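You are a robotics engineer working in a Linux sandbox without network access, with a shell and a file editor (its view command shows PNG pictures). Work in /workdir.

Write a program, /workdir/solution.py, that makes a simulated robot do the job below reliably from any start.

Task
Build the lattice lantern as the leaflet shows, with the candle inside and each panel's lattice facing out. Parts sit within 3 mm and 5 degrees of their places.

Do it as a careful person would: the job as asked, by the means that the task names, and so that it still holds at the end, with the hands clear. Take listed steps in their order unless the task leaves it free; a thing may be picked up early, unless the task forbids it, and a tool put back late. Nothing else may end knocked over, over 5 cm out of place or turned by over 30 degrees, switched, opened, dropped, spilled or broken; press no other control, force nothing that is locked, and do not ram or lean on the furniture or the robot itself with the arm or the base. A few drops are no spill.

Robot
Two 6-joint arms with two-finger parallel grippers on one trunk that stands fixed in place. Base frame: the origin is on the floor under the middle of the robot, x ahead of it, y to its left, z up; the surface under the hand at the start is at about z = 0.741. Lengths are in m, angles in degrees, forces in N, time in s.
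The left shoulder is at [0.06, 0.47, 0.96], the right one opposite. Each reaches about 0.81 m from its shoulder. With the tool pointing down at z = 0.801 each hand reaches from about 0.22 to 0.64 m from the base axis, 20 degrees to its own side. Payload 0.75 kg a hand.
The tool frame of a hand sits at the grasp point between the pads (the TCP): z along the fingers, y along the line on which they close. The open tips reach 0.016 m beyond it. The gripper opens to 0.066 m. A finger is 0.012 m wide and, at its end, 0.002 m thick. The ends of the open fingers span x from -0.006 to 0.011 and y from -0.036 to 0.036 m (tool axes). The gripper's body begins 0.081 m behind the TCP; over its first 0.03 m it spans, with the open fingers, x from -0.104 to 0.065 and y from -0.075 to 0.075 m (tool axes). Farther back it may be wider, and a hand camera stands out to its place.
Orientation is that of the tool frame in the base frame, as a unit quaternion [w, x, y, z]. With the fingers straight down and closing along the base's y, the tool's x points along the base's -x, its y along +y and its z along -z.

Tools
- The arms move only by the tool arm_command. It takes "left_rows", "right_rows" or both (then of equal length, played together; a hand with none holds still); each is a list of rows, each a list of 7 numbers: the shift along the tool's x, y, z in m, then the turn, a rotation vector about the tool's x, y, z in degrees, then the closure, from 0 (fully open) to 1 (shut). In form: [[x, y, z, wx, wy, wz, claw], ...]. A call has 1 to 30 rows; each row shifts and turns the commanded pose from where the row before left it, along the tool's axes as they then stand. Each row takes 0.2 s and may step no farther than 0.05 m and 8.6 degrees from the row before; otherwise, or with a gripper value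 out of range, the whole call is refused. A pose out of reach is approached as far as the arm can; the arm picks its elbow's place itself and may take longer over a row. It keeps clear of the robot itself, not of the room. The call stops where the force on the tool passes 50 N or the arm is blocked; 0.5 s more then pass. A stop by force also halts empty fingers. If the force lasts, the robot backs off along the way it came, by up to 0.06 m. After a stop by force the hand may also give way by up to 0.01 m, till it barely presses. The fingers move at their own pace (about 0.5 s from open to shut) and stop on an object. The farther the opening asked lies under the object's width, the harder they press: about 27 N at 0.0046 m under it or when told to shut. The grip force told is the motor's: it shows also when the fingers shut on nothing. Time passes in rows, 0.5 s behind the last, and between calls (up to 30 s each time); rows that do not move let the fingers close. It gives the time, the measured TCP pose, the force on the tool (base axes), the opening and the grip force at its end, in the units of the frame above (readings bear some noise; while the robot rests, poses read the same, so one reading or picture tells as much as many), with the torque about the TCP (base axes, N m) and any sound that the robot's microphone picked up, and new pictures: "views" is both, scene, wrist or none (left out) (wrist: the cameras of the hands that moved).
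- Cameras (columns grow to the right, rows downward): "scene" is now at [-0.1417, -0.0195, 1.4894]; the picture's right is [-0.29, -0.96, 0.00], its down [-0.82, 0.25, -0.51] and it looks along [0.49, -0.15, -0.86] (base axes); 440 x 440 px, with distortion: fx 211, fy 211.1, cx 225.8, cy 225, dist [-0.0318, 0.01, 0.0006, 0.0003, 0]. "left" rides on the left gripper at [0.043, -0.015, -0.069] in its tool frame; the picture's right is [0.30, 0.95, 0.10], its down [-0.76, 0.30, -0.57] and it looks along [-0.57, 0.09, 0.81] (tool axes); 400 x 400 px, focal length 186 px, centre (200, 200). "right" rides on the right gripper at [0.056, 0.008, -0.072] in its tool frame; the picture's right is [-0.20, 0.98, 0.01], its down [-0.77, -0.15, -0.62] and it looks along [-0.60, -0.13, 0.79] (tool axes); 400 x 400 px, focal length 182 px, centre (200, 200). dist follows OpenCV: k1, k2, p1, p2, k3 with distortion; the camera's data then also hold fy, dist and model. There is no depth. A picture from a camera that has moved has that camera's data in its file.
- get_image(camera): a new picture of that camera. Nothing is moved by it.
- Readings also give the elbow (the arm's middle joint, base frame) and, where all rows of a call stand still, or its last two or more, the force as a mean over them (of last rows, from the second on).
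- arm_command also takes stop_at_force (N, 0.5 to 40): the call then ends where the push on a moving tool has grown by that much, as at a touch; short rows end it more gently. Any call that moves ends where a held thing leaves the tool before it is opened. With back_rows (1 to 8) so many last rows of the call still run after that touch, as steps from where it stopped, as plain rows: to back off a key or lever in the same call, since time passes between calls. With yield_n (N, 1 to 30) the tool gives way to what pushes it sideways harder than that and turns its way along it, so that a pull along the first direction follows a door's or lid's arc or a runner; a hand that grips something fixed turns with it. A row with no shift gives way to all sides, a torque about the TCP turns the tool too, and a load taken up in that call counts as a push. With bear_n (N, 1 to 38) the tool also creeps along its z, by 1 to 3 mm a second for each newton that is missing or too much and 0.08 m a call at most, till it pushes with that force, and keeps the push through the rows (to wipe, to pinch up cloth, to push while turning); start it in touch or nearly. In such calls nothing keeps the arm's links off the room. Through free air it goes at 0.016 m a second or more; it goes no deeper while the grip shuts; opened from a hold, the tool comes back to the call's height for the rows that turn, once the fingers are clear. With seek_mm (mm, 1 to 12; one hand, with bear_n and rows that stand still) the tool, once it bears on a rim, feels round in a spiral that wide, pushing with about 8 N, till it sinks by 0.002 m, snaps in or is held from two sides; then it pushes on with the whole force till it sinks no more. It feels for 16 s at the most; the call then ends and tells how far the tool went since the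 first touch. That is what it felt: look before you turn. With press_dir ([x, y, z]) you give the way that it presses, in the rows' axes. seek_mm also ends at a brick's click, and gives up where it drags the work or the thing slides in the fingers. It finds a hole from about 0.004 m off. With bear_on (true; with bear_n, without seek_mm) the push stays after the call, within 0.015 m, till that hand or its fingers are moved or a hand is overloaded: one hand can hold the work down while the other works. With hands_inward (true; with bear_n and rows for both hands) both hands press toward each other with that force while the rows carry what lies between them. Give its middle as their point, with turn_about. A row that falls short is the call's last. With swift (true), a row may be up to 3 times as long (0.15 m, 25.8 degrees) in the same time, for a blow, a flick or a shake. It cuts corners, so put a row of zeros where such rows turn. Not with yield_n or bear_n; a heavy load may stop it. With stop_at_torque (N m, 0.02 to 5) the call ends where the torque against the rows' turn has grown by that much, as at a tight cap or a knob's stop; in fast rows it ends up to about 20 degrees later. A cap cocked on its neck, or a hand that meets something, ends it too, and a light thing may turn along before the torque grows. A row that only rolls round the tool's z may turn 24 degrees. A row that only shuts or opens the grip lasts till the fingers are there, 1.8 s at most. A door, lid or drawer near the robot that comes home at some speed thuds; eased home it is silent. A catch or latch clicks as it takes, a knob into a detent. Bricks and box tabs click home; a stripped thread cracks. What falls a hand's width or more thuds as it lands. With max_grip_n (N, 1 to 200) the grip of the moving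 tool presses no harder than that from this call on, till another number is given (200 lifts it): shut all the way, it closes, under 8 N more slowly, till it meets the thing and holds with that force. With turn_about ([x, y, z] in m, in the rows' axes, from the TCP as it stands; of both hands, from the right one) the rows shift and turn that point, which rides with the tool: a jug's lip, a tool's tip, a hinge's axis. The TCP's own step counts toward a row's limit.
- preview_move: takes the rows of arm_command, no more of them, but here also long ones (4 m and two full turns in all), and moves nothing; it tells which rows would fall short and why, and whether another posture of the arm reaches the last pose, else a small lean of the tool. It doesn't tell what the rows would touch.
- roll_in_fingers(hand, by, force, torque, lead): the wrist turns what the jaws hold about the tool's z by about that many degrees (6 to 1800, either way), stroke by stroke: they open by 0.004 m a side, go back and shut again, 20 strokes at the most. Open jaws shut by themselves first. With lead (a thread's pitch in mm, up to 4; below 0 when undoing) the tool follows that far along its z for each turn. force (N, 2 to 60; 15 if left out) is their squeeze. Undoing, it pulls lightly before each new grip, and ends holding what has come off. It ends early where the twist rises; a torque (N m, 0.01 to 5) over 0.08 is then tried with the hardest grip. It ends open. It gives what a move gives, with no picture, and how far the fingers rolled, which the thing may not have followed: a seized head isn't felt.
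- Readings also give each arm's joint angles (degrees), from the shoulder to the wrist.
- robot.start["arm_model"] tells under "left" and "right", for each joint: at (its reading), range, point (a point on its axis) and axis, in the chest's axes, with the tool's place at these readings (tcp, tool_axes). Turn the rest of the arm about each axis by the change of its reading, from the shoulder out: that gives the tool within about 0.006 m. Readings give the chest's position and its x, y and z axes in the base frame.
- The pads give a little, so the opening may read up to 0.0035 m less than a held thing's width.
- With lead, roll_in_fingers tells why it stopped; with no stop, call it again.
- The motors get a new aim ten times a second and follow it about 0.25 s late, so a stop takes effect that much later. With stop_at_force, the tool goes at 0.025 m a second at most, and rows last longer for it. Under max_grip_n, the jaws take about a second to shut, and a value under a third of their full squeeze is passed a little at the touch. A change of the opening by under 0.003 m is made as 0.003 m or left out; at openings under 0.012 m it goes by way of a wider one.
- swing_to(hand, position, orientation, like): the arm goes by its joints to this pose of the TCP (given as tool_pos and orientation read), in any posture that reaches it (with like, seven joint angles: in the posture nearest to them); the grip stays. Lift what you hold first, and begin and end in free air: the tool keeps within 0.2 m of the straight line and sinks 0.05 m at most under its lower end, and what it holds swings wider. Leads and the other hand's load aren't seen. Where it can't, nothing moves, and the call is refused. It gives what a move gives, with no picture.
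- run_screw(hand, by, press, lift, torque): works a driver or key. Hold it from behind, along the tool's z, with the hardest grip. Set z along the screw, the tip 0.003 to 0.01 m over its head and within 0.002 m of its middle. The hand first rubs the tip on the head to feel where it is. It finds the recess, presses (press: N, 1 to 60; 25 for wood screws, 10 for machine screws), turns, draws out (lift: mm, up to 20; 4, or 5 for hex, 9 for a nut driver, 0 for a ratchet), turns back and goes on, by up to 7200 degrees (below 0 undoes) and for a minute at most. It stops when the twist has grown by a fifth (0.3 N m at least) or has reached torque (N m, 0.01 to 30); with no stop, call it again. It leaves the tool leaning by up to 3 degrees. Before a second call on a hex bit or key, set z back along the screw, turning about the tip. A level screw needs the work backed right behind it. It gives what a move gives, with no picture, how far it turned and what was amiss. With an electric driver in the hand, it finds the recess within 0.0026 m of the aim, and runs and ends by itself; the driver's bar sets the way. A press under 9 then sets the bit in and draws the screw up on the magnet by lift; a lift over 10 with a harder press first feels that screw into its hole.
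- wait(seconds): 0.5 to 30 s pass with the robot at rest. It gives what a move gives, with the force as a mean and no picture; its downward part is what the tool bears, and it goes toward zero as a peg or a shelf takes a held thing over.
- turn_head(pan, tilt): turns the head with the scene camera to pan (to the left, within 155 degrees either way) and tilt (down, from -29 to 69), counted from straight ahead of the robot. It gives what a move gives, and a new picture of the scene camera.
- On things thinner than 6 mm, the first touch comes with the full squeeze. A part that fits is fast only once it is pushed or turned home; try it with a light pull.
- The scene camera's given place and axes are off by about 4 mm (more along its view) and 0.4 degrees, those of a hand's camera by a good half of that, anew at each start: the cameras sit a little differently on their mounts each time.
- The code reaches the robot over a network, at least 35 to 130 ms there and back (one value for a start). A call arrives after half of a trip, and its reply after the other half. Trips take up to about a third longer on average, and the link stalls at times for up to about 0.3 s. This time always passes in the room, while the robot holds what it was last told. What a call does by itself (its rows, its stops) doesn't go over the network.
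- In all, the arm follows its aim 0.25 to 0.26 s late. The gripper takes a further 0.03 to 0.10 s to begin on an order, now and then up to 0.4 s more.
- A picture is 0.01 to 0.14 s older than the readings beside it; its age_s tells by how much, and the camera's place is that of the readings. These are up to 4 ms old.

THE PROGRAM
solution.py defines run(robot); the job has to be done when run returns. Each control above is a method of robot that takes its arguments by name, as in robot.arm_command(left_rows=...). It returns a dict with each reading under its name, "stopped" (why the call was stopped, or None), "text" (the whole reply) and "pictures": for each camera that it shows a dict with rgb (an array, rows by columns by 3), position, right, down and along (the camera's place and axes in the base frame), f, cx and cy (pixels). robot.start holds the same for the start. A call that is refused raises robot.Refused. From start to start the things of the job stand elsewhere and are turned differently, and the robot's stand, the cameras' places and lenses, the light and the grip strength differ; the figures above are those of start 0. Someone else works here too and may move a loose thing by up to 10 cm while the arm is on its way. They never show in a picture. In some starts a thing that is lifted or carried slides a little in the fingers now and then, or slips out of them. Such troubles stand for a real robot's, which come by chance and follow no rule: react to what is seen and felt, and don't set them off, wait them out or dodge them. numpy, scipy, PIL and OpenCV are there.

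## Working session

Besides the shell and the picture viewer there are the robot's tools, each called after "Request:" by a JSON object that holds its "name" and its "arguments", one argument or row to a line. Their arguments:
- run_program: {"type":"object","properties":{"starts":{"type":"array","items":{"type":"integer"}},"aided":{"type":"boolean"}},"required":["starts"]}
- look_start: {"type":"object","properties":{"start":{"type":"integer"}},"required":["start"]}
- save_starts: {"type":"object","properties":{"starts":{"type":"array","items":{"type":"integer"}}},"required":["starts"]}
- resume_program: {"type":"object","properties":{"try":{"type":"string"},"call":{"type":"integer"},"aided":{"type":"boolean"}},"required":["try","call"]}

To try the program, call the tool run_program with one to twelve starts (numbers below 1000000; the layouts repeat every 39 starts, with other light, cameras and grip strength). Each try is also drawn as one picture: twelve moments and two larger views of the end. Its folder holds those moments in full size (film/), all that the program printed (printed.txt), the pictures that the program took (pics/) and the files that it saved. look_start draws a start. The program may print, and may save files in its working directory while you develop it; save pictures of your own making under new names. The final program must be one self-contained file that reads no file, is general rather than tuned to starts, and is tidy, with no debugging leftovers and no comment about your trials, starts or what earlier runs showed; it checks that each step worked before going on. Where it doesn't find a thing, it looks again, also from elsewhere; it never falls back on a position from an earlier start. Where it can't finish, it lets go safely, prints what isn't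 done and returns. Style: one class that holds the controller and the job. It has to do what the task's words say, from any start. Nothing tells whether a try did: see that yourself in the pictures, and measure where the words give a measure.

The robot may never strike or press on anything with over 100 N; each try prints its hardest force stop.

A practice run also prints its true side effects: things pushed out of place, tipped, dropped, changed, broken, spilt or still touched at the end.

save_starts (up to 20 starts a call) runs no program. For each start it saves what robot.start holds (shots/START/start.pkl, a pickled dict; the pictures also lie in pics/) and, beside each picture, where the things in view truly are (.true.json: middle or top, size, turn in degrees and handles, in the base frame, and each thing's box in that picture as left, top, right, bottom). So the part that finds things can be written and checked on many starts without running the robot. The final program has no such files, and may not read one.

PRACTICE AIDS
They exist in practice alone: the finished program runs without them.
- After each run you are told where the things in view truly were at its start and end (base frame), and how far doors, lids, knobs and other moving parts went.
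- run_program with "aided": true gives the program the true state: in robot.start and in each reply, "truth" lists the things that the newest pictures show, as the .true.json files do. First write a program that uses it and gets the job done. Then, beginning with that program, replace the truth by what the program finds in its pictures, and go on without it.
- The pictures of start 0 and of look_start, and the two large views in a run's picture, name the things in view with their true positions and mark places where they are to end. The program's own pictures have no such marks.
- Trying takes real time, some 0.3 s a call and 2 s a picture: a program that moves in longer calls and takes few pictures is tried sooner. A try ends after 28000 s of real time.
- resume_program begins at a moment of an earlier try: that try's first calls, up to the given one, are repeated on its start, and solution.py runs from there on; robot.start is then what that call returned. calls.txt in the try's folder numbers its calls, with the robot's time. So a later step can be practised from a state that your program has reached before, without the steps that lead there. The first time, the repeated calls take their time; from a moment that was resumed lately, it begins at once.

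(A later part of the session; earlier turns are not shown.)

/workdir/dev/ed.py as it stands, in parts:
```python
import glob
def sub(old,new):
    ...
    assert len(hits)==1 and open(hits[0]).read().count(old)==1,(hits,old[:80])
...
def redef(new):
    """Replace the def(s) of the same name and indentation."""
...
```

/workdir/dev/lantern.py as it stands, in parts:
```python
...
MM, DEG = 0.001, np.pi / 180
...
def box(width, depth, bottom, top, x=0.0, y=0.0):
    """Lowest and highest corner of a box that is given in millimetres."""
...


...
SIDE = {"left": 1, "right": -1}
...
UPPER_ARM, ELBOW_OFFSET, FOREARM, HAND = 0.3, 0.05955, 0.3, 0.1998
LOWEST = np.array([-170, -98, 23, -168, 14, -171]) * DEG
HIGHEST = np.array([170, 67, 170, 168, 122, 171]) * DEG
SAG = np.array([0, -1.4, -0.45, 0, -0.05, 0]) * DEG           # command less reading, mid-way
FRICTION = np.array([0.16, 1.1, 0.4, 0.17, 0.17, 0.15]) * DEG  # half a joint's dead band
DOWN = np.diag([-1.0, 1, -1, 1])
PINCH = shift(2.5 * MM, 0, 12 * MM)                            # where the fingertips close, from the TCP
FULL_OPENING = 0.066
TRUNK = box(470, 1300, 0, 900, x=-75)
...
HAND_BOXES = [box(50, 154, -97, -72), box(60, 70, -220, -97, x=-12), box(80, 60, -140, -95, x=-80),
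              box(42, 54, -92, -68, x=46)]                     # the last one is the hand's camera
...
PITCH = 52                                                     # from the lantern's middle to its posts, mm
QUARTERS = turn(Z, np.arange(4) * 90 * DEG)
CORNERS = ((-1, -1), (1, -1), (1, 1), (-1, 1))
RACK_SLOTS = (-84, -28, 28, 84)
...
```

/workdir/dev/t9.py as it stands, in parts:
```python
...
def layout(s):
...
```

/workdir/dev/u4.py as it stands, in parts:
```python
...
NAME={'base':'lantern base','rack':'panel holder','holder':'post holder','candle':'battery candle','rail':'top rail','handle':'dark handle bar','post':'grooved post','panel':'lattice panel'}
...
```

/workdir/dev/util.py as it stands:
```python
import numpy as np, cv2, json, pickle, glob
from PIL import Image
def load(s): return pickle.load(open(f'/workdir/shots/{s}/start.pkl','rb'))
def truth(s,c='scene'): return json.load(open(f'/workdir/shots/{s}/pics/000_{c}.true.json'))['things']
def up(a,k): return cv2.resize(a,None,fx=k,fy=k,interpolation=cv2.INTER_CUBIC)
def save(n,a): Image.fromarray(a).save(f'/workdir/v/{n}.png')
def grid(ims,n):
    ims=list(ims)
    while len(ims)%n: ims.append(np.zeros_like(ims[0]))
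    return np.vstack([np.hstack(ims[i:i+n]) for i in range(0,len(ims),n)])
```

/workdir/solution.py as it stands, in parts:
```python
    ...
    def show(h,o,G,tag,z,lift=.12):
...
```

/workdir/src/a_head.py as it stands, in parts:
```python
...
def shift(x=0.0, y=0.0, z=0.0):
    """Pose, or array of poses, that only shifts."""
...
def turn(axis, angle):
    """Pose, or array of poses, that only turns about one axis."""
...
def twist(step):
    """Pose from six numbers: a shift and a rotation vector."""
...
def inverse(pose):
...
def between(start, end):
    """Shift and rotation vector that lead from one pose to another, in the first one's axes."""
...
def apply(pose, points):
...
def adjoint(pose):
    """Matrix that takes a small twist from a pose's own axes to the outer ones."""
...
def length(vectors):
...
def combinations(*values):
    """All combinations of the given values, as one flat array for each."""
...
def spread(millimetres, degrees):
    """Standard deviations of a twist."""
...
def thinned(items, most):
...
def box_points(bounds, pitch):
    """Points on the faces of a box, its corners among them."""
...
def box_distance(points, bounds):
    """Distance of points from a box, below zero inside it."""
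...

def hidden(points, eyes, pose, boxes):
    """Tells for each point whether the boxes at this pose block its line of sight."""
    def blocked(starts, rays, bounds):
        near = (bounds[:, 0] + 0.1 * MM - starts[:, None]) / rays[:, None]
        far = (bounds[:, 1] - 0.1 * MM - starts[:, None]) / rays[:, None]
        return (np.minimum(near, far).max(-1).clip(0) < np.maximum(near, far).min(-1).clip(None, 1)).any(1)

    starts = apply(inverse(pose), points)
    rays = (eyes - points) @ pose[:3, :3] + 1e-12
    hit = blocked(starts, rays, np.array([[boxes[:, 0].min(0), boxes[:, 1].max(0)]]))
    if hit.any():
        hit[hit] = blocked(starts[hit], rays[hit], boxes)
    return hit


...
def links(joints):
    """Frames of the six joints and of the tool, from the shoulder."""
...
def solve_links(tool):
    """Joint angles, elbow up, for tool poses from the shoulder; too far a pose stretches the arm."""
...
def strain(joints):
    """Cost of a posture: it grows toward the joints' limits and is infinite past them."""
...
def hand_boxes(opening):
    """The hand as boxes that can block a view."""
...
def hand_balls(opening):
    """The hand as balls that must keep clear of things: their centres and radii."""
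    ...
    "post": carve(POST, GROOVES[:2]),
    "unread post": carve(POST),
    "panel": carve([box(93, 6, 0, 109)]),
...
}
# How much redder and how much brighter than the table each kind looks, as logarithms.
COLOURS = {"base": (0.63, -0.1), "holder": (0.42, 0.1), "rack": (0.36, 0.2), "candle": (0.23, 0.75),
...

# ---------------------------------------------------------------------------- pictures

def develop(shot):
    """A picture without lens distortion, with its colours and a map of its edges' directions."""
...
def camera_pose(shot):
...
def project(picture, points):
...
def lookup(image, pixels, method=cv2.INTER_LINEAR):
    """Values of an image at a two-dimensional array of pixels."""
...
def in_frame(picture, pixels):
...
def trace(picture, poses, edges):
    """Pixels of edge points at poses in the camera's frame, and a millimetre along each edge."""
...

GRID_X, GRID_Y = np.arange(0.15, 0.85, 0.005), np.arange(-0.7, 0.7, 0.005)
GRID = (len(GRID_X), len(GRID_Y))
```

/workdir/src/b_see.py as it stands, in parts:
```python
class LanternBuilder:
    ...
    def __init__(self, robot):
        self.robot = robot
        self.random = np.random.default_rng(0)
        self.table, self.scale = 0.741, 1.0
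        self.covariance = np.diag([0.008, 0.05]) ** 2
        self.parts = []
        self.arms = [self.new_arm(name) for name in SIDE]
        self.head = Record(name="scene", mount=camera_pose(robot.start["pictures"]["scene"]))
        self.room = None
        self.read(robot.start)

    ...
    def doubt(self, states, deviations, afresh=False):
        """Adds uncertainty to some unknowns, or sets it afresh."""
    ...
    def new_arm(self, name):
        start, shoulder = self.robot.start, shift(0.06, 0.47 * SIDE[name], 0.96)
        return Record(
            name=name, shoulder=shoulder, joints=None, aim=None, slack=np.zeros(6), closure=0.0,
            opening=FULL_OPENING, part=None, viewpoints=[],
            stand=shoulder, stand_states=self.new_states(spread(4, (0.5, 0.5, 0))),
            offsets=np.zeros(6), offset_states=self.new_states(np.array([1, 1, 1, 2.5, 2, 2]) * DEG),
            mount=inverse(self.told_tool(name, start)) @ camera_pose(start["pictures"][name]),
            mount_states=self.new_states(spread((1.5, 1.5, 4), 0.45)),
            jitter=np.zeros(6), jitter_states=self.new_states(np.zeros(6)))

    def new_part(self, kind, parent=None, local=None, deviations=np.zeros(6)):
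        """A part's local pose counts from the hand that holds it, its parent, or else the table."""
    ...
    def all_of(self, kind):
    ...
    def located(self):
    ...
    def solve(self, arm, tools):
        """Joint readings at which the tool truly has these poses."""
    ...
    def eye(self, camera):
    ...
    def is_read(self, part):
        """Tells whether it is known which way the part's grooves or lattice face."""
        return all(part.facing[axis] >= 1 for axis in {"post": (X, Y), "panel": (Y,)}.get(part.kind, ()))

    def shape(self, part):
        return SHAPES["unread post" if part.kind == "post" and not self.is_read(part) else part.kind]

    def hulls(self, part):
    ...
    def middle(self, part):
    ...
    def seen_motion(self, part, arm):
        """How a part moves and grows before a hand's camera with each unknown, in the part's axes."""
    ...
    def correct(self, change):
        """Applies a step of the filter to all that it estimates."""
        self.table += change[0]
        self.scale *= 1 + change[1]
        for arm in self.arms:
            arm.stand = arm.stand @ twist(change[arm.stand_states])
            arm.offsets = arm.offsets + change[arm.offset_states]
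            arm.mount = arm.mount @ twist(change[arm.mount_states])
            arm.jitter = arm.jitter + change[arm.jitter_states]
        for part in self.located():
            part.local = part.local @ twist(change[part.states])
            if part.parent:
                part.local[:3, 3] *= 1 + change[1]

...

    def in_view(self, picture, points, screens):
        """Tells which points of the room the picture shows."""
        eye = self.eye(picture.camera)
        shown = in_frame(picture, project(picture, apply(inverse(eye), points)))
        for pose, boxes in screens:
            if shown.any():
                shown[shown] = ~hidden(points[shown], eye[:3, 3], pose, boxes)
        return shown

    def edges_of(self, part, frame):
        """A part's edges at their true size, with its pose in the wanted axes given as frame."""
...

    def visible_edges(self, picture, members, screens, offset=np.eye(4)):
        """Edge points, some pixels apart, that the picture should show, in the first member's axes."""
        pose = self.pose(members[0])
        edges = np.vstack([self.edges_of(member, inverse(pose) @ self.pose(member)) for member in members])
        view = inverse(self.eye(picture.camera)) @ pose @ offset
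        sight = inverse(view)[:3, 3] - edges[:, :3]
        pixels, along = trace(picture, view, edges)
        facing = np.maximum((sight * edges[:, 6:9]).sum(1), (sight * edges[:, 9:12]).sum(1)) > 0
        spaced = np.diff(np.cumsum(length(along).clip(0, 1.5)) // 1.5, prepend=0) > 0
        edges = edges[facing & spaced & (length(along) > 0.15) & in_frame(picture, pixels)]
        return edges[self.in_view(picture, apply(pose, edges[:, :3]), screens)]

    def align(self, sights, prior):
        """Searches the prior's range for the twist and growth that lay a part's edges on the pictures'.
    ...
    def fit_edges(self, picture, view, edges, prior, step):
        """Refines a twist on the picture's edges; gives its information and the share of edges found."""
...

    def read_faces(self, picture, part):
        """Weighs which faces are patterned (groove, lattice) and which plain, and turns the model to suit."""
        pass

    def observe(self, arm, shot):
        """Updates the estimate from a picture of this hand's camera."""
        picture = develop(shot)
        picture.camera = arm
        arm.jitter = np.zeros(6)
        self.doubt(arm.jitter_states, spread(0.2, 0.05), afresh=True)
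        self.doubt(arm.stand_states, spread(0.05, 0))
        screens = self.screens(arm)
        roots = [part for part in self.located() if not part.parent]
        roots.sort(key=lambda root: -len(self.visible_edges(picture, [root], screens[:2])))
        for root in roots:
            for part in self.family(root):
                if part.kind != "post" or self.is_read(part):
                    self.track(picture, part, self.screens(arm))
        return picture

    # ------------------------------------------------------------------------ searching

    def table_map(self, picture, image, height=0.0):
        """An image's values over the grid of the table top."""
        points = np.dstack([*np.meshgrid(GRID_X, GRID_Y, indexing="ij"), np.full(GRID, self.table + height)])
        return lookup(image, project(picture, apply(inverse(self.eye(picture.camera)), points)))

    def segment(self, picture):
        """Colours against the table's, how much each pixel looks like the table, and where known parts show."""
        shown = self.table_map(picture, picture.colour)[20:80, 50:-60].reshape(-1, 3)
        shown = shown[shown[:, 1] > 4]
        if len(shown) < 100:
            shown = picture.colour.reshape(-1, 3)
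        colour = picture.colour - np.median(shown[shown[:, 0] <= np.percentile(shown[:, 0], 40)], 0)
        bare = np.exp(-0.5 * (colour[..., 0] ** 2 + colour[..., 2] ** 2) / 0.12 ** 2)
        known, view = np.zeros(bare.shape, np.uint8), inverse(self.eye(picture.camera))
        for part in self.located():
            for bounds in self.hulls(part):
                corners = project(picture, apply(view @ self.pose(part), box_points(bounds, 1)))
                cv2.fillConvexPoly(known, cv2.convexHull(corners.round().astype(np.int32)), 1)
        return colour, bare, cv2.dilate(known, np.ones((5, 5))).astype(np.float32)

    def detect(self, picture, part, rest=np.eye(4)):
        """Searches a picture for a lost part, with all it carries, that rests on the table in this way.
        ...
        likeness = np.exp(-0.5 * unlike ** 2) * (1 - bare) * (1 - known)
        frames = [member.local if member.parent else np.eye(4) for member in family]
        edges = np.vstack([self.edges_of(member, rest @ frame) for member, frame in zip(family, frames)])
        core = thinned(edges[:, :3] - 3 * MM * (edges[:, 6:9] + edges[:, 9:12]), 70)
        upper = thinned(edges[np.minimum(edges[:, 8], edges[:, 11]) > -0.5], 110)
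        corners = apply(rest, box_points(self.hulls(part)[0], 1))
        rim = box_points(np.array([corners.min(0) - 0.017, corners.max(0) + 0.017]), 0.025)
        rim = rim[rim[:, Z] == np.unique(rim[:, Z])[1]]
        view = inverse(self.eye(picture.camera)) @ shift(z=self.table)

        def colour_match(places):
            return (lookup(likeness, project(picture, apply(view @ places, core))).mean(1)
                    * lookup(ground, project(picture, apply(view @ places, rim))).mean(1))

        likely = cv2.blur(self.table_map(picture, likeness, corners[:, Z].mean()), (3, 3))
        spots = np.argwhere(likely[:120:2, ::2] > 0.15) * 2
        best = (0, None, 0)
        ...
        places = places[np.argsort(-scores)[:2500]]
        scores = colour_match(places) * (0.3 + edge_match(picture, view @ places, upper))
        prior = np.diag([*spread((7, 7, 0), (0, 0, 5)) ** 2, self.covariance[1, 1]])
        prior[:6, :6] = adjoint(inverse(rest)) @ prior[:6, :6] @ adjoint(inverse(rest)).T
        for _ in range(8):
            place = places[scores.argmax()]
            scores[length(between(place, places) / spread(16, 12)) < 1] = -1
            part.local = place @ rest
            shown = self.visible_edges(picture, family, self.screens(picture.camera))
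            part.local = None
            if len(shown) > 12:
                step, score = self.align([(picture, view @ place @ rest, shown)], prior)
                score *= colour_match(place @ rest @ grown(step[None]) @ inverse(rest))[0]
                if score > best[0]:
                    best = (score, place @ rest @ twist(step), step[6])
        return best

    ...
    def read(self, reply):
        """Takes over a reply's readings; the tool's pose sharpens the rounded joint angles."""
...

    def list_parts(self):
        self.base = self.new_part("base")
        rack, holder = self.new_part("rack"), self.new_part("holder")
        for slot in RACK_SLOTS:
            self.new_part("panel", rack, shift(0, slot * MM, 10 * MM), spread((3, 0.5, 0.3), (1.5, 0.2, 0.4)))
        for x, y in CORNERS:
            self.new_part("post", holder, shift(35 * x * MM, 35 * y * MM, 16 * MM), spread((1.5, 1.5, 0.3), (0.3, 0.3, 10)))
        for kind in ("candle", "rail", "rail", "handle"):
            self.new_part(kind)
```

```bash
cd /workdir/dev; python - <<'E'
from ed import *
sub("""        for part in self.located():
            part.local = part.local @ twist(change[part.states])
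            if part.parent:
""","""        for part in self.parts:
            if part.local is not None:
                part.local = part.local @ twist(change[part.states])
            if part.parent:
""")
sub('''SHAPES["unread post" if part.kind == "post" and not self.is_read(part) else part.kind]''','''SHAPES["unseen post" if part.kind == "post" and not part.sightings else part.kind]''')
sub('"unread post": carve','"unseen post": carve')
sub('opening=FULL_OPENING, part=None, viewpoints=[],','opening=FULL_OPENING, part=None,')
sub("""        eye = self.eye(picture.camera)
        shown = in_frame""","""        eye = picture.eye
        shown = in_frame""")
sub("def in_view(self, picture, points, screens):","def in_view(self, picture, points):")
sub("        for pose, boxes in screens:\n            if shown.any():","        for pose, boxes in picture.hands + self.screens():\n            if shown.any():")
redef('''
    def screens(self):
        """Poses and boxes of the parts, which can block a view."""
        return [(self.pose(part), self.shape(part).boxes * self.scale) for part in self.located()]

    def picture(self, camera, shot):
        """A developed picture that knows from where it was taken and where the hands were."""
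        picture = develop(shot)
        if camera is self.head:
            camera.mount = camera_pose(shot)
        picture.camera, picture.eye = camera, self.eye(camera)
        picture.hands = [(self.tool(arm), hand_boxes(arm.opening)[:-1 if arm is camera else None])
                         for arm in self.arms]
        return picture
''')
sub("def visible_edges(self, picture, members, screens, offset=np.eye(4)):","def sight(self, picture, members):")
sub('''"""Edge points, some pixels apart, that the picture should show, in the first member's axes."""''','''"""The picture, the first member's pose before its camera, and the members' edge points that show."""''')
sub("view = inverse(self.eye(picture.camera)) @ pose @ offset","view = inverse(picture.eye) @ pose")
sub("return edges[self.in_view(picture, apply(pose, edges[:, :3]), screens)]","return picture, view, edges[self.in_view(picture, apply(pose, edges[:, :3]))]")
redef('''
    def track(self, picture, part):
        """Measures one part in the picture that a hand's camera has just taken, and updates the estimate."""
        _, view, edges = sight = self.sight(picture, [part])
        if len(edges) < 15:
            return
        motion = self.seen_motion(part, picture.camera)
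        prior = motion @ self.covariance @ motion.T
        step, family = np.zeros(7), self.family(part)
        if np.sqrt(np.trace(prior[:3, :3])) * picture.focal > length(view[:3, 3]):
            step, _ = self.align([self.sight(picture, family) if family[1:] else sight], prior)
            edges = edges[in_frame(picture, trace(picture, view @ twist(step), edges)[0])]
        fit = self.fit_edges(picture, view, edges, prior, step) if len(edges) >= 15 else None
        if not fit or fit.support < 0.55 or fit.surprise > 40:
            part.misses += len(edges) > 25
            return
        gain = self.covariance @ motion.T @ np.linalg.inv(np.eye(7) + fit.information @ prior)
        self.covariance -= gain @ fit.information @ motion @ self.covariance
        self.covariance = (self.covariance + self.covariance.T) / 2
        self.correct(gain @ fit.pull)
        picture.eye = self.eye(picture.camera)
        part.sightings, part.misses = part.sightings + 1, 0
''')
redef('''
    def read_faces(self, picture, part):
        """Weighs which faces are dark in the middle (groove, lattice), and turns the model to suit."""
        depth, inner, border, axes = FACES[part.kind]
        heights, across = combinations(np.linspace(0.3, 0.82, 10) * self.hulls(part).max(),
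                                       np.r_[-border, np.linspace(-inner, inner, 5), border] * self.scale * MM)
        patch = np.column_stack([np.full(len(across), (depth + 0.3) * self.scale * MM), across, heights])
        for axis, side in itertools.product(axes, (1, -1)):
            view = inverse(picture.eye) @ self.pose(part) @ QUARTERS[axis + 1 - side]
            toward = inverse(view)[:3, 3] - patch.mean(0)
            pixels = project(picture, apply(view, patch)).reshape(10, 7, 2)
            rows = self.in_view(picture, apply(picture.eye @ view, patch)).reshape(10, 7).all(1)
            rows &= length(pixels[:, 0] - pixels[:, -1]) > 8
            if rows.sum() >= 3 and toward[X] > max(0.4 * abs(toward[Y]), 0.2 * length(toward)):
                light = lookup(picture.colour[..., 1], pixels)[rows]
                darker = np.median(light[:, [0, -1]].min(1) - light[:, 1:-1].mean(1))
                part.facing[axis] += side * np.clip((darker - 0.2) * 4, -0.7, 0.7)
        x, y = part.facing < 0
        quarters = 2 * y if part.kind == "panel" else [[0, 3], [1, 2]][int(x)][int(y)]
        part.facing = np.roll(abs(part.facing), quarters)
        self.reframe(part, QUARTERS[quarters])

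    def reframe(self, part, change):
        """Moves a part's own axes, and its uncertainty with them."""
        part.local = part.local @ change
        self.covariance[part.states] = adjoint(inverse(change)) @ self.covariance[part.states]
        self.covariance[:, part.states] = self.covariance[:, part.states] @ adjoint(inverse(change)).T

    def refit(self, part, pictures, deviations):
        """Forgets a part's exact pose and seeks it anew in several pictures at once; gives the score."""
        guesses = QUARTERS if part.kind == "post" and not self.is_read(part) else QUARTERS[:1]
        prior = np.pad(deviations if deviations.ndim > 1 else np.diag(deviations ** 2), (0, 1))
        start, best, found = part.local, 0, part.local
        part.sightings += 1
        for guess in guesses:
            part.local = start @ guess
            sights = [sight for sight in (self.sight(picture, [part]) for picture in pictures) if len(sight[2]) > 8]
            if sights:
                step, score = self.align(sights, prior)
                if score > best:
                    best, found = score, part.local @ twist(step)
        part.local = found if best > CONVINCING else start
        self.doubt(part.states, np.minimum(np.sqrt(np.diag(prior)[:6]), spread(0.8, 1)), afresh=True)
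        return best
''')
redef('''
    def observe(self, arm, shot, leave=()):
        """Updates the estimate from a picture of this hand's camera, leaving some parts out."""
        arm.jitter = np.zeros(6)
        self.doubt(arm.jitter_states, spread(0.2, 0.05), afresh=True)
        self.doubt(arm.stand_states, spread(0.07, 0))
        picture = self.picture(arm, shot)
        roots = [part for part in self.located() if not part.parent]
        for root in sorted(roots, key=lambda part: -len(self.sight(picture, [part])[2])):
            for part in self.family(root):
                if part not in leave and (part.kind != "post" or part.sightings):
                    self.track(picture, part)
        return picture
''')
sub("apply(inverse(self.eye(picture.camera)), points)))","apply(inverse(picture.eye), points)))")
sub("np.uint8), inverse(self.eye(picture.camera))","np.uint8), inverse(picture.eye)")
sub("view = inverse(self.eye(picture.camera)) @ shift(z=self.table)","view = inverse(picture.eye) @ shift(z=self.table)")
sub("shown = self.visible_edges(picture, family, self.screens(picture.camera))","sight = self.sight(picture, family)")
sub("""            if len(shown) > 12:
                step, score = self.align([(picture, view @ place @ rest, shown)], prior)""","""            if len(sight[2]) > 12:
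                step, score = self.align([sight], prior)""")
sub('''# How much redder''','''# Faces that differ: their distance from the middle, the half-width of their dark zone, the place of
# their light border (all mm), and the axes they lie on. The model has the dark ones on the plus side.
FACES = {"post": (10, 1.5, 6.75, (X, Y)), "panel": (3, 25, 42.5, (Y,))}
CONVINCING = 0.22                                              # least edge score of a part that is really there
# How much redder''')
sub('''return all(part.facing[axis] >= 1 for axis in {"post": (X, Y), "panel": (Y,)}.get(part.kind, ()))''','''return part.kind not in FACES or all(part.facing[axis] >= 1 for axis in FACES[part.kind][3])''')
sub('''

# ---------------------------------------------------------------------------- pictures''','''
# How each kind is taken: the width between the fingers; where the fingertips may end (x, y, z, and a
# cost); in how many turns about its upright axis; and how far it rises to come free of the lantern.
HANDLING = {
    "base": Record(width=53.6, turns=2, rise=10, spots=[(0, -47.2, 18, 0)]),
    "candle": Record(width=38, turns=12, rise=5, spots=[(0, 0, 7.5, 0)]),
    "post": Record(width=20, turns=4, rise=12, spots=[(0, 0, 103, 0), (0, 0, 65, 1), (0, 0, 30, 2)]),
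    "panel": Record(width=6, turns=2, rise=122,
                    spots=[(x, 0, 96, (x / 25) ** 2) for x in (0, -16, 16, -33, 33)]),
    "rail": Record(width=20, turns=2, rise=12,
                   spots=[(x, 0, 3, (x / 35) ** 2) for x in (-14, 14, -35, 35, -66, 66)]),
    "handle": Record(width=12, turns=2, rise=10,
                     spots=[(x, 0, 8, (x / 35) ** 2) for x in (0, -15, 15, -30, 30, -72, 72)]),
}


def grasps(kind, scale):
    """Tool poses, in the part's axes, at which it can be pinched, and what speaks against each."""
    way = HANDLING[kind]
    index, yaws, tilts = combinations(np.arange(len(way.spots)), np.arange(way.turns) * 2 * np.pi / way.turns,
                                      np.arange(-72, 73, 12) * DEG)
    spots = np.array(way.spots)[index]
    x, y, z = spots[:, :3].T * scale * MM
    z = z + (4 * np.cos(tilts) + 5.75 * abs(np.sin(tilts))) * MM
    tools = shift(x, y, z) @ turn(Z, yaws) @ turn(Y, tilts) @ DOWN @ inverse(PINCH)
    costs = spots[:, 3] + (tilts / (36 * DEG)) ** 2
    if kind == "base":
        return np.vstack(QUARTERS[:, None] @ tools), np.tile(costs, 4)
    return tools, costs


# ---------------------------------------------------------------------------- pictures''')
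sub('''def hidden(''','''def gaps(centres, radii, obstacles, enough=0.04):
    """Least distance of each set of balls from the obstacles, which are pairs of a pose and a box."""
    flat, flat_radii = centres.reshape(-1, 3), np.broadcast_to(radii, centres.shape[:-1]).ravel()
    least = np.full(len(flat), enough)
    for pose, bounds in obstacles:
        corners = apply(pose, box_points(bounds, 9))
        low, high = corners.min(0) - enough - radii.max(), corners.max(0) + enough + radii.max()
        near = np.flatnonzero((flat[:, Z] < high[Z]) & (flat[:, Y] > low[Y]) & (flat[:, Y] < high[Y]))
        distance = box_distance(apply(inverse(pose), flat[near]), bounds) - flat_radii[near]
        least[near] = np.minimum(least[near], distance)
    return least.reshape(centres.shape[:-1]).min(-1)


def hidden(''')
undef_src=open('/workdir/src/b_see.py').read(); i=undef_src.index("    def list_parts(self):"); open('/workdir/src/b_see.py','w').write(undef_src[:i])
E
cat > ../src/c_move.py <<'E'
    # ------------------------------------------------------------------------ moving

    def follow(self, arm, path, pace=0.03, from_aim=False):
        """Moves through joint readings, taking up each joint's dead band wherever it turns back.

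        The path starts where the arm is, which makes up for what it lagged, or else where it was
        last aimed, which keeps the push bounded while it touches something.
        """
        last = arm.aim if from_aim else arm.joints
        commands = [last + SAG + arm.slack]
        for joints in path:
            arm.slack = np.where(abs(joints - last) > 0.015 * DEG, np.sign(joints - last) * FRICTION, arm.slack)
            for command in (last + SAG + arm.slack, joints + SAG + arm.slack):
                tools = links(np.linspace(commands[-1], command, 9))[-1]
                steps = between(tools[:-1], tools[1:]).reshape(8, 2, 3)
                count = int(np.ceil(8 * (length(steps) / [pace, 7 * DEG]).max() - 1e-6))
                commands.extend(np.linspace(commands[-1], command, count + 1)[1:])
            last = joints
        arm.aim = last
        tools = links(np.array(commands + commands[-1:]))[-1]
        self.send(arm, between(tools[:-1], tools[1:]))

    def send(self, arm, steps):
        rows = np.column_stack([steps[:, :3], steps[:, 3:] / DEG, np.full(len(steps), arm.closure)]).tolist()
        for first in range(0, len(rows), 30):
            reply = self.robot.arm_command(**{f"{arm.name}_rows": rows[first:first + 30]})
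            self.read(reply)
            if reply["stopped"]:
                arm.aim, arm.slack = arm.joints, -SAG
                raise RuntimeError(f"the {arm.name} arm was stopped: {reply['stopped']}")

    def set_opening(self, arm, opening):
        closure = float(np.clip(1 - opening / FULL_OPENING, 0, 1))
        if closure != arm.closure:
            arm.closure = closure
            self.send(arm, np.zeros((5, 6)))

    def glide(self, arm, tools, pace=0.012, from_aim=False):
        """Moves the tool in straight lines through these poses."""
        last, path = self.tool(arm, arm.aim if from_aim else None), []
        for tool in np.reshape(tools, (-1, 4, 4)):
            step = between(last, tool)
            shares = np.linspace(0, 1, int(length(step[:3]) / pace) + 2)[1:, None]
            path.extend(self.solve(arm, last @ twist(shares * step)))
            last = tool
        if abs(np.diff([arm.joints] + path, axis=0)).max() > 40 * DEG:
            raise RuntimeError(f"the {arm.name} arm cannot follow a straight line here")
        self.follow(arm, np.clip(path, LOWEST - 4 * DEG, HIGHEST + 3 * DEG), pace * 1.5, from_aim)

    def settle(self, arm, tool, point, tolerance):
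        """Corrects the tool's pose till a point of the room that rides with it is within the tolerance."""
        riding = apply(inverse(tool), point[None])
        for _ in range(5):
            self.glide(arm, tool)
            if length((apply(self.tool(arm), riding)[0] - point) * [1, 1, 0.5]) < tolerance:
                return

    def obstacles(self, arm=None, skip=()):
        """Boxes that an arm must keep clear of: the resting parts, the trunk and the other arm."""
        boxes = [(self.pose(part), bounds) for part in self.located() for bounds in self.hulls(part)
                 if part not in skip and (not part.arm or arm and part.arm is not arm)]
        if arm:
            other = self.other(arm)
            frames = other.stand @ links(other.joints + other.offsets)
            boxes += [(frames[-1], bounds) for bounds in HAND_BOXES + [box(60, 60 + other.opening / MM, -81, 16)]]
            boxes += [(frames[3], box(380, 90, -45, 45, x=150))]
        return boxes + [(shift(), TRUNK)]

    def room_gaps(self, centres, radii):
        """Least distance of each set of balls from the table and the foreign things on it."""
        cells = (centres[..., 1::-1] - [GRID_Y[0], GRID_X[0]]) / CELL
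        low, tall = np.moveaxis(lookup(self.room.distances, cells.clip(0, np.array(GRID[::-1]) - 1)), -1, 0)
        height = centres[..., Z] - self.table
        low, tall = np.maximum(low, height - 0.08), np.maximum(tall + 0.25 * height, height - 0.31)
        return (np.minimum(height, np.minimum(low, tall)) - radii).min(-1)

    def clearance(self, arm, joints, opening, obstacles, load=None):
        """Least distance of the forearm, the hand and its load from everything, for each posture."""
        frames = [arm.stand @ frame for frame in links(joints + arm.offsets)]
        centres, radii = hand_balls(opening)
        if load:
            carried = apply(load.local, np.vstack([box_points(bounds, 0.025) for bounds in self.hulls(load)]))
            centres, radii = np.vstack([centres, carried]), np.r_[radii, np.zeros(len(carried))]
        forearm = np.linspace(0.1, FOREARM, 5)[:, None] * [1, 0, 0]
        centres = np.concatenate([apply(frames[-1], centres), apply(frames[3], forearm)], -2)
        radii = np.r_[radii, np.full(len(forearm), 0.045)]
        return np.minimum(gaps(centres, radii, obstacles), self.room_gaps(centres, radii))

    def travel(self, arm, goal):
        """Brings the arm to a posture by the shortest of some ways that keeps clear of everything."""
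        start, home, up = arm.joints, self.parked(arm), np.array([0, -DEG, 0, 0, 0, 0])
        if abs(goal - start).max() < 0.5 * DEG:
            return
        ways = [[]] + [[start + up * a, goal + up * b] for a, b in itertools.product((2, 8, 16, 28), repeat=2)]
        ways += [[start + up * rise, home, goal + up * rise] for rise in (0, 10, 25)]
        ways += [[end + up * 12 + self.random.normal(0, 12 * DEG, 6) for end in (start, goal)] for _ in range(60)]
        obstacles, best, worst = self.obstacles(arm), None, -np.inf
        for way in ways:
            corners = [start, *(np.clip(via, LOWEST, HIGHEST) for via in way), goal]
            path = np.vstack([np.linspace(a, b, int(abs((b - a) * [3, 3, 2, 1, 1.5, 1]).max() / (5 * DEG)) + 2)
                              for a, b in zip(corners, corners[1:])])
            gap, tips = self.clearance(arm, path, arm.opening, obstacles, arm.part), self.tool(arm, path)[:, :3, 3]
            needed = np.minimum(*(gap[end] - 3 * MM + 0.15 * length(tips - tips[end]) for end in (0, -1)))
            spare = (gap - needed.clip(None, 0.025)).min()
            if spare > worst:
                best, worst = corners[1:], spare
            if spare >= 0:
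                break
        if worst < -0.012:
            raise RuntimeError(f"the {arm.name} arm finds no free way")
        self.follow(arm, best)

    def parked(self, arm):
        return solve_links(shift(0.3, -0.05 * SIDE[arm.name], 0.12) @ DOWN)

    def park(self, arm):
        if abs(arm.joints - self.parked(arm)).max() > 4 * DEG:
            self.travel(arm, self.parked(arm))

    # ------------------------------------------------------------------------ looking

    def look(self, arm, leave=()):
        reply = self.robot.get_image(camera=arm.name)
        return self.observe(arm, reply["pictures"][arm.name], leave)

    def aim_camera(self, arm, points, distance, earlier=(), postures=(), keep_out=()):
        """Brings a free hand's camera to where it sees these points well.

        It avoids the directions of earlier pictures, earlier postures, and extra boxes.
        """
        target = points.mean(0)
        headings, tilts, rolls, factors = combinations(np.arange(0, 360, 20) * DEG, np.array([15, 32, 48, 64]) * DEG,
                                                       np.arange(0, 360, 45) * DEG, [1, 1.25, 1.6, 2.1, 2.8])
        eyes = shift(*target) @ turn(Z, headings) @ turn(Y, tilts) @ DOWN @ turn(Z, rolls) @ shift(z=-distance * factors)
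        joints = self.solve(arm, eyes @ turn(Y, 17 * DEG) @ shift(*-arm.mount[:3, 3]))
        costs = 0.3 * strain(joints) + 4 * np.log(factors) + (tilts / DEG - 42) ** 2 / 900 + 0.1 * length(joints - arm.joints)
        for picture in earlier:
            toward = (target - picture.eye[:3, 3]) / length(target - picture.eye[:3, 3])
            costs += 3 * np.exp(-(length(eyes[:, :3, Z] - toward) / 0.7) ** 2)
        for posture in postures:
            costs += 3 * np.exp(-length((joints - posture) * [2, 2, 2, 1.5, 1.5, 0.7]) ** 2 / 2)
        best = np.argsort(costs)[:min(500, np.isfinite(costs).sum())]
        if len(best):
            gap = self.clearance(arm, joints[best], FULL_OPENING, self.obstacles(arm) + list(keep_out))
            best = best[gap > 0.022][:150]
        if not len(best):
            raise RuntimeError(f"the {arm.name} hand finds no place to look from")
        other = self.other(arm)
        starts, ends = np.tile(points, (len(best), 1)), np.repeat(eyes[best, :3, 3], len(points), 0)
        blocked = np.any([hidden(starts, ends, pose, boxes)
                          for pose, boxes in self.screens() + [(self.tool(other), hand_boxes(other.opening))]], 0)
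        self.travel(arm, joints[best[np.argmin(costs[best] + 8 * blocked.reshape(len(best), -1).mean(1))]])
        self.set_opening(arm, FULL_OPENING)

    def outline(self, parts, most=60):
        """Some points of the room along the edges of these parts."""
        return thinned(np.vstack([self.edges_of(part, self.pose(part))[:, :3] for part in parts]), most)

    def nearest_arm(self, point):
        return min(self.arms, key=lambda arm: length(point - arm.shoulder[:3, 3]))

    def look_from_head(self):
        for arm in self.arms:
            self.park(arm)
        return self.picture(self.head, self.robot.get_image(camera="scene")["pictures"]["scene"])

    def map_room(self, picture):
        """Maps the table top, the low foreign things on it and the leaflets that stand behind them."""
        colour, bare, known = self.segment(picture)
        bare = self.table_map(picture, bare) > 0.6
        known = cv2.dilate(self.table_map(picture, known), np.ones((5, 5))) > 0
        top = cv2.erode(hulls_of(bare, 2000), np.ones((5, 5)))
        foreign = ~bare & ~known
        tall = hulls_of(foreign & (self.table_map(picture, colour)[..., 1] > 0.25) & (GRID_X[:, None] > 0.57), 300)
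        low = cv2.morphologyEx(foreign * top, cv2.MORPH_OPEN, np.ones((5, 5)))
        self.room = Record(distances=np.dstack([distance_from(low), distance_from(tall)]),
                           free=distance_from(1 - top * (1 - low) * (1 - tall)))

    # ------------------------------------------------------------------------ planning

    def jaws(self, kind):
        """Opening with which the fingers pass over this kind of part."""
        return min(HANDLING[kind].width * MM * self.scale + 0.016, FULL_OPENING)

    def access(self, part, poses, rise, obstacles=None):
        """Cost, by pose, arm and grasp, of holding a part there, of raising it and of drawing the hand back."""
        tools, costs = grasps(part.kind, self.scale)
        tools, table = poses[:, None] @ tools, []
        for arm in self.arms:
            joints = self.solve(arm, np.array([tools, tools @ shift(z=-STAND_OFF), shift(z=rise) @ tools]))
            cost = costs + strain(joints).max(0)
            cost[np.ptp(joints, axis=0).max(-1) > 90 * DEG] = np.inf
            possible = np.isfinite(cost)
            if obstacles and possible.any():
                gap = np.minimum(*(self.clearance(arm, stage[possible], self.jaws(part.kind), obstacles)
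                                   for stage in joints[:2]))
                cost[possible] += np.where(gap > MM, (1 - gap / (6 * MM)).clip(0), np.inf)
            table.append(cost)
        return np.stack(table, 1)

    def sharing(self, kind):
        """Cost, for each pair of grasps, of both hands holding the part at once."""
        if kind not in self.shared:
            tools, opening = grasps(kind, self.scale)[0], self.jaws(kind)
            centres, radii = hand_balls(opening)
            balls = apply(tools, centres)
            gap = np.array([[(length(first[:, None] - second) - radii - radii[:, None]).min() if apart else 0
                             for second, apart in zip(balls, length(balls.mean(1) - first.mean(0)) > 0.09)]
                            for first in balls])
            self.shared[kind] = np.where(gap > 0.022, 0.04 / gap.clip(0.01), np.inf)
        return self.shared[kind]

    def route(self, part, goals):
        """Cheapest way to bring a part to one of these poses, passing it between the hands as needed.

        Gives its cost, the index of the goal, and its legs: an arm, a grasp, and the pose in the air at
        which that arm takes the part over (None for the first).
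        """
        tools = grasps(part.kind, self.scale)[0]
        rise = HANDLING[part.kind].rise * MM * self.scale + HOVER
        others = self.obstacles(skip=[part])
        at_goals = self.access(part, goals, rise, others)
        held = 0.5 * self.access(part, self.pose(part)[None], rise if part.parent is self.base else 0.035, others)[0]
        stages, passes = [held], []
        if part.kind not in ("base", "candle") and (held + at_goals).min() > at_goals.min() + PASSING:
            in_air = 0.3 * self.access(part, MEETINGS, 0, others)
            in_air[gaps(apply(MEETINGS, box_points(self.hulls(part)[-1], 0.02)), np.zeros(1), others) < 0.02] = np.inf
            pairs = in_air[:, 0, :, None] + in_air[:, 1, None, :]
            meetings, pairs = pairs.argmin(0), pairs.min(0) + self.sharing(part.kind) + PASSING
            for _ in range(3):
                totals = np.array([stages[-1][1] + pairs, stages[-1][0] + pairs.T])
                stages.append(totals.min(-1))
                passes.append(totals.argmin(-1))
        totals = np.array(stages)[:, None] + at_goals
        stage, goal, hand, grasp = np.unravel_index(totals.argmin(), totals.shape)
        legs = []
        for before in passes[:stage][::-1]:
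            given = before[hand, grasp]
            legs.append((self.arms[hand], tools[grasp], MEETINGS[meetings[(given, grasp) if hand else (grasp, given)]]))
            hand, grasp = 1 - hand, given
        legs.append((self.arms[hand], tools[grasp], None))
        return Record(cost=totals.min(), goal=goal, legs=legs[::-1])

    def seats(self, kind):
        """The free seats for this kind of part: for each, the poses on the base that fill it."""
        if kind == "candle":
            seats = (shift(z=17) @ turn(Z, np.arange(12) * 30 * DEG))[None]
        elif kind == "post":
            seats = QUARTERS[:, None] @ shift(-PITCH, -PITCH, 10)
        elif kind == "panel":
            seats = QUARTERS[:, None] @ shift(0, PITCH, 22)
        elif kind == "rail":
            seats = QUARTERS[:, None] @ shift(0, PITCH, 132) @ QUARTERS[::2]
        else:
            seats = QUARTERS[:2, None] @ shift(z=136) @ QUARTERS[::2]
        seats[..., :3, 3] *= MM * self.scale
        for part in self.parts:
            if part.fitted and part.kind == kind:
                seats = seats[length(seats[:, 0, :3, 3] - part.local[:3, 3]) > 0.02]
            if part.fitted and part.kind == "rail" and kind in ("rail", "handle"):
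                seats = seats[(abs(seats[:, 0, :3, X] @ part.local[:3, X]) > 0.7) == (kind == "rail")]
        return seats

    def list_parts(self):
        self.base = self.new_part("base")
        rack, holder = self.new_part("rack"), self.new_part("holder")
        for slot in RACK_SLOTS:
            self.new_part("panel", rack, shift(0, slot * MM, 10 * MM), PLAY["rack"])
        for x, y in CORNERS:
            self.new_part("post", holder, shift(35 * x * MM, 35 * y * MM, 16 * MM), PLAY["holder"])
        for kind in ("candle", "rail", "rail", "handle"):
            self.new_part(kind)
E
python - <<'E'
from ed import *
sub("""GRID_X, GRID_Y = np.arange(0.15, 0.85, 0.005), np.arange(-0.7, 0.7, 0.005)
GRID = (len(GRID_X), len(GRID_Y))
""",'''# ---------------------------------------------------------------------------- the table

CELL = 0.005
GRID_X, GRID_Y = np.arange(0.15, 0.85, CELL), np.arange(-0.7, 0.7, CELL)
GRID = (len(GRID_X), len(GRID_Y))
STAND_OFF = 0.045                                              # how far the open hand waits behind a grasp
HOVER = 0.018                                                  # how far a part waits over its seat's mouth
PASSING = 5                                                    # cost of handing a part over
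MEETINGS = np.vstack([shift(*place) @ turn(Z, np.arange(12) * 30 * DEG)
                      for place in ((0.27, 0, 0.91), (0.33, 0.08, 0.91), (0.33, -0.08, 0.91))])
ON_TABLE = spread((1, 1, 0), (0, 0, 0.6))                      # the ways in which a thing on the table can move
PLAY = {"rack": spread((1.5, 0.4, 0.3), (1.2, 0.2, 0.4)), "holder": spread((0.7, 0.7, 0.3), (0.3, 0.3, 11)),
        "base": spread((1.5, 1.5, 3), 1.5)}                    # how loosely a part sits in each of these


def hulls_of(mask, least):
    """Convex hulls of a mask's patches that have at least so many cells."""
    filled = np.zeros(mask.shape, np.uint8)
    mask = cv2.morphologyEx(mask.astype(np.uint8), cv2.MORPH_OPEN, np.ones((3, 3)))
    for contour in cv2.findContours(mask, cv2.RETR_EXTERNAL, cv2.CHAIN_APPROX_SIMPLE)[0]:
        if cv2.contourArea(contour) >= least:
            cv2.fillConvexPoly(filled, cv2.convexHull(contour), 1)
    return filled


def distance_from(mask):
    """Distance of each cell from a mask, below zero inside it."""
    outside, inside = (cv2.distanceTransform(cells, cv2.DIST_L2, 5).clip(0, 200) for cells in (1 - mask, mask))
    return (outside - inside) * CELL
''')
sub("        self.room = None\n","        self.room, self.base, self.shared = None, None, {}\n")
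E
cat > u9.py <<'E'
from u4 import *
np.set_printoptions(precision=1,suppress=True,linewidth=200)
def world(s,B=LanternBuilder):
    st=load(s); b=B(Record(start=st)); b.list_parts(); pic=b.picture(b.head,st['pictures']['scene']); T=layout(s)
    g=lambda k:[x for x in T if x['name']==NAME[k]]
    b.correct(np.eye(len(b.covariance))[1]*(g('rack')[0]['size'][1]/.22-1)); b.table=g('rack')[0]['foot_top_z'][0]; b.covariance[1,1]=0
    for p in b.parts:
        if not p.parent:
            i=int(p.name[-1])-1
            if i<len(g(p.kind)): x=g(p.kind)[i]; p.local=shift(*x['centre'][:2])@turn(Z,x['yaw']*DEG)
            else:
                sc,l,_=b.detect(pic,p); p.local=l if sc>.08 else None
    for p in b.parts:
        if p.parent:
            x=min(g(p.kind),key=lambda x:length(b.middle(p)-x['centre'])); P=b.pose(p); a=x['yaw']*DEG-np.arctan2(P[1,0],P[0,0])
            p.local=p.local@turn(Z,a+np.pi*(p.kind=='panel')); p.facing[:]=1; p.sightings=1
    b.room=Record(distances=np.ones(GRID+(2,),np.float32),free=np.ones(GRID,np.float32))
    for a in b.arms: a.joints=b.parked(a)
    return b
def tilt(g): return np.degrees(np.arccos(-g[2,2]))
def dry(b):
    out=[]
    for kind in('candle','post','panel','rail','handle'):
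        for _ in b.all_of(kind):
            parts=[p for p in b.located() if p.kind==kind and not p.fitted]
            if not parts: continue
            S=b.seats(kind); rise=HANDLING[kind].rise*MM*b.scale+HOVER
            if kind in FACES: S=S[[np.argmax([b.access(parts[0],b.pose(b.base)@s,rise).min() for s in S])]]
            S=np.vstack(S); R=[b.route(p,b.pose(b.base)@S) for p in parts]; i=np.argmin([r.cost for r in R]); r=R[i]; p=parts[i]
            out.append('XXX' if np.isinf(r.cost) else ''.join('%s%d'%(a.name[0],round(tilt(g)/12)) for a,g,_ in r.legs))
            p.parent=b.base; p.local=S[r.goal]; p.fitted=True
        out.append('|')
    return out
if __name__=='__main__':
  sh={}
  for s in range(int(sys.argv[1]),39,2):
    b=world(s); b.shared=sh; t=time.time(); P=b.pose(b.base); print('%2d %.2f %5.2f %2.0f'%(s,*P[:2,3],np.degrees(np.arctan2(P[1,0],P[0,0]))%90),*dry(b),'%.0fs'%(time.time()-t),flush=True)
E
(timeout 550 python u9.py 0 >o0 2>&1 & timeout 550 python u9.py 1 > o1 2>&1; wait); sort -n o0 o1
```

```text
 0 0.41 -0.06 86 r0 | l2 l1 r3 l5r3 | r2 r2 r0 r0 | r0 XXX | l3 | 18s
 1 0.49  0.02 81 l1 | l4 l2 l2 l0 | r4 r3 r3 r4l2 | l1 r2 | l2 | 12s
 2 0.44  0.04 21 r2 | l2 l2 l0 l2 | r2 r4l2 r0l5 r4l2 | l0 r1 | l1 | 8s
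 3 0.44 -0.02 26 l1 | l3 l1 l1 l2 | l5 r2 r1 r1 | l1 l2 | r1 | 3s
 4 0.45  0.10 79 l2 | l1 l0 l0 l0 | l3 r5 l4 r4l1 | l0 r3 | l0 | 3s
 5 0.55  0.12  7 l1 | l4 l2 l2 l0 | l4 r6 XXX XXX | l1 l3 | l2 | 3s
 6 0.46  0.05 17 l1 | l2 l1 l1 l0 | r3 r4l2 r0l5 r4l2 | l0 r2 | l1 | 3s
 7 0.40  0.09 20 l2 | l1 l0 l0 l0 | r3 l3 l4 r5l0 | l0 r2 | l0 | 3s
 8 0.45  0.05 53 l0 | l1 l2 l0 l1 | r3 r1l5 l3 r4l1 | l0 r2 | l1 | 3s
 9 0.51  0.14  5 l0 | l2 l1 l1 l0 | l3 l4 l5 r5l0 | l0 l1 | l4 | 13s
10 0.47 -0.06 36 r1 | l4 l2 l2 l5r3 | r3l3 r2 r1 r0 | r0 l3 | r2 | 3s
11 0.43 -0.12 87 r2 | l4 l6r2 l2 l4 | r1 r1 r0 r0 | r0 r2 | l2r4 | 5s
12 0.48  0.05  5 l1 | l3 l1 l2 l0 | l3 r3 l3 r1l6r3 | l0 r2 | r3 | 3s
13 0.51  0.07 55 l1 | l2 l2 l1 l1 | r4 l2 r0l6 r5l2 | l0 l3r3 | r3l3 | 12s
14 0.53  0.02 72 r3 | l3 l4 l2 l1 | r4 r5 XXX r4l2 | l2 l3 | r3 | 3s
15 0.52  0.11 81 l1 | l2 l1 l1 l0 | l4 r0l5 r4l2 r5l0 | l0 r2l4 | l1 | 4s
16 0.49 -0.00 88 r2 | l3 l5r3 l1 l2 | r4 l4 r2 r2 | r1 l3 | l3 | 3s
17 0.46  0.12 75 l0 | l1 l1 l0 l0 | l2 r0l5 l2 r4l1 | l0 r3 | l0 | 3s
18 0.54 -0.04  0 l3 | l4 l3r5 l2 l5r3 | r5 r2l4 r2 r2 | r1 l3 | r3 | 3s
19 0.46  0.14 30 l0 | l1 l0 l0 l0 | r4 l2 r5l0 l3 | l1 r4l2 | l0 | 3s
20 0.44 -0.04  2 r1 | l2 l5r3 l1 l3 | r3 r3 r1 r1 | r1 XXX | r1 | 5s
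21 0.53  0.00  8 l3 | l5 l3 l3 l1 | r2l4 r5 r3 XXX | r2 l2 | r4 | 5s
22 0.56  0.17 70 l1 | l2 l2 l0 l0 | XXX r5l0 XXX r5l2 | l0 XXX | r3l3 | 12s
23 0.34 -0.06 84 XXX | l1 l3 l1 l2 | r1 r1 r0 r0 | r0 l2 | l3 | 4s
24 0.44 -0.01 26 r2 | l3 l0 l1 l2 | r3 r4l2 r2 r2 | r0 l1 | l3r3 | 5s
25 0.51  0.14 76 l0 | l2 l1 l0 l0 | l4 XXX l3 XXX | l0 l2 | r4l2 | 4s
26 0.55 -0.02 55 r3 | l4 l2 l5 l2 | r2l4 r3l3 r4 r0l5r3 | r2 r3 | l2 | 5s
27 0.48 -0.07 35 r1 | l2 XXX l2 l5r3 | l4 r1 r2 r2 | r0 l3 | l3r3 | 6s
28 0.53  0.17 28 l0 | l2 l1 l0 l0 | r5 l2 r6l1 XXX | l0 l2 | r4l2 | 4s
29 0.48 -0.01 82 r2 | l2 l5 l1 l3 | r4 r4l2 r2 r2 | r1 l4 | l2 | 4s
30 0.58 -0.04  6 r3 | XXX l3r5 l3 l5r3 | XXX r1l5 r2l5 r3 | r2 l4 | r1l5 | 5s
31 0.41 -0.07 81 r3 | l3 l1 r4 l3 | r2 r1 r0 r0 | r1 l3 | r1 | 3s
32 0.48 -0.10 84 r0 | r4 l2 l5r3 l5r3 | r3 r2 r1 r1 | r1 r1 | l4r2 | 5s
33 0.37 -0.07 80 r2 | l2 l4 l1 l5r3 | r2 r1 r0 r0 | r0 l2 | l2 | 4s
34 0.52  0.01 80 l2 | l5r3 l3 l3 l1 | r5 r3 r3 r4l2 | l2 r2 | l3 | 4s
35 0.37  0.01  1 l2 | l2 l1 l1 l5r3 | r2 r1 r1 r4l2 | l0 r0 | l1 | 4s
36 0.56 -0.02 35 r3 | l5 l2 l2 l1r6l4 | l4 r3l3 r3 r3 | r2 l3r3 | l3 | 4s
37 0.51  0.01 61 r2 | l3 l4 l2 l1 | r4 r6 r3 r3l3 | r2 XXX | l1 | 6s
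38 0.50 -0.05 27 XXX | l2 l4 l2 l4 | r2l4 r2 r2 r2 | r1 r3 | l3 | 5s
```

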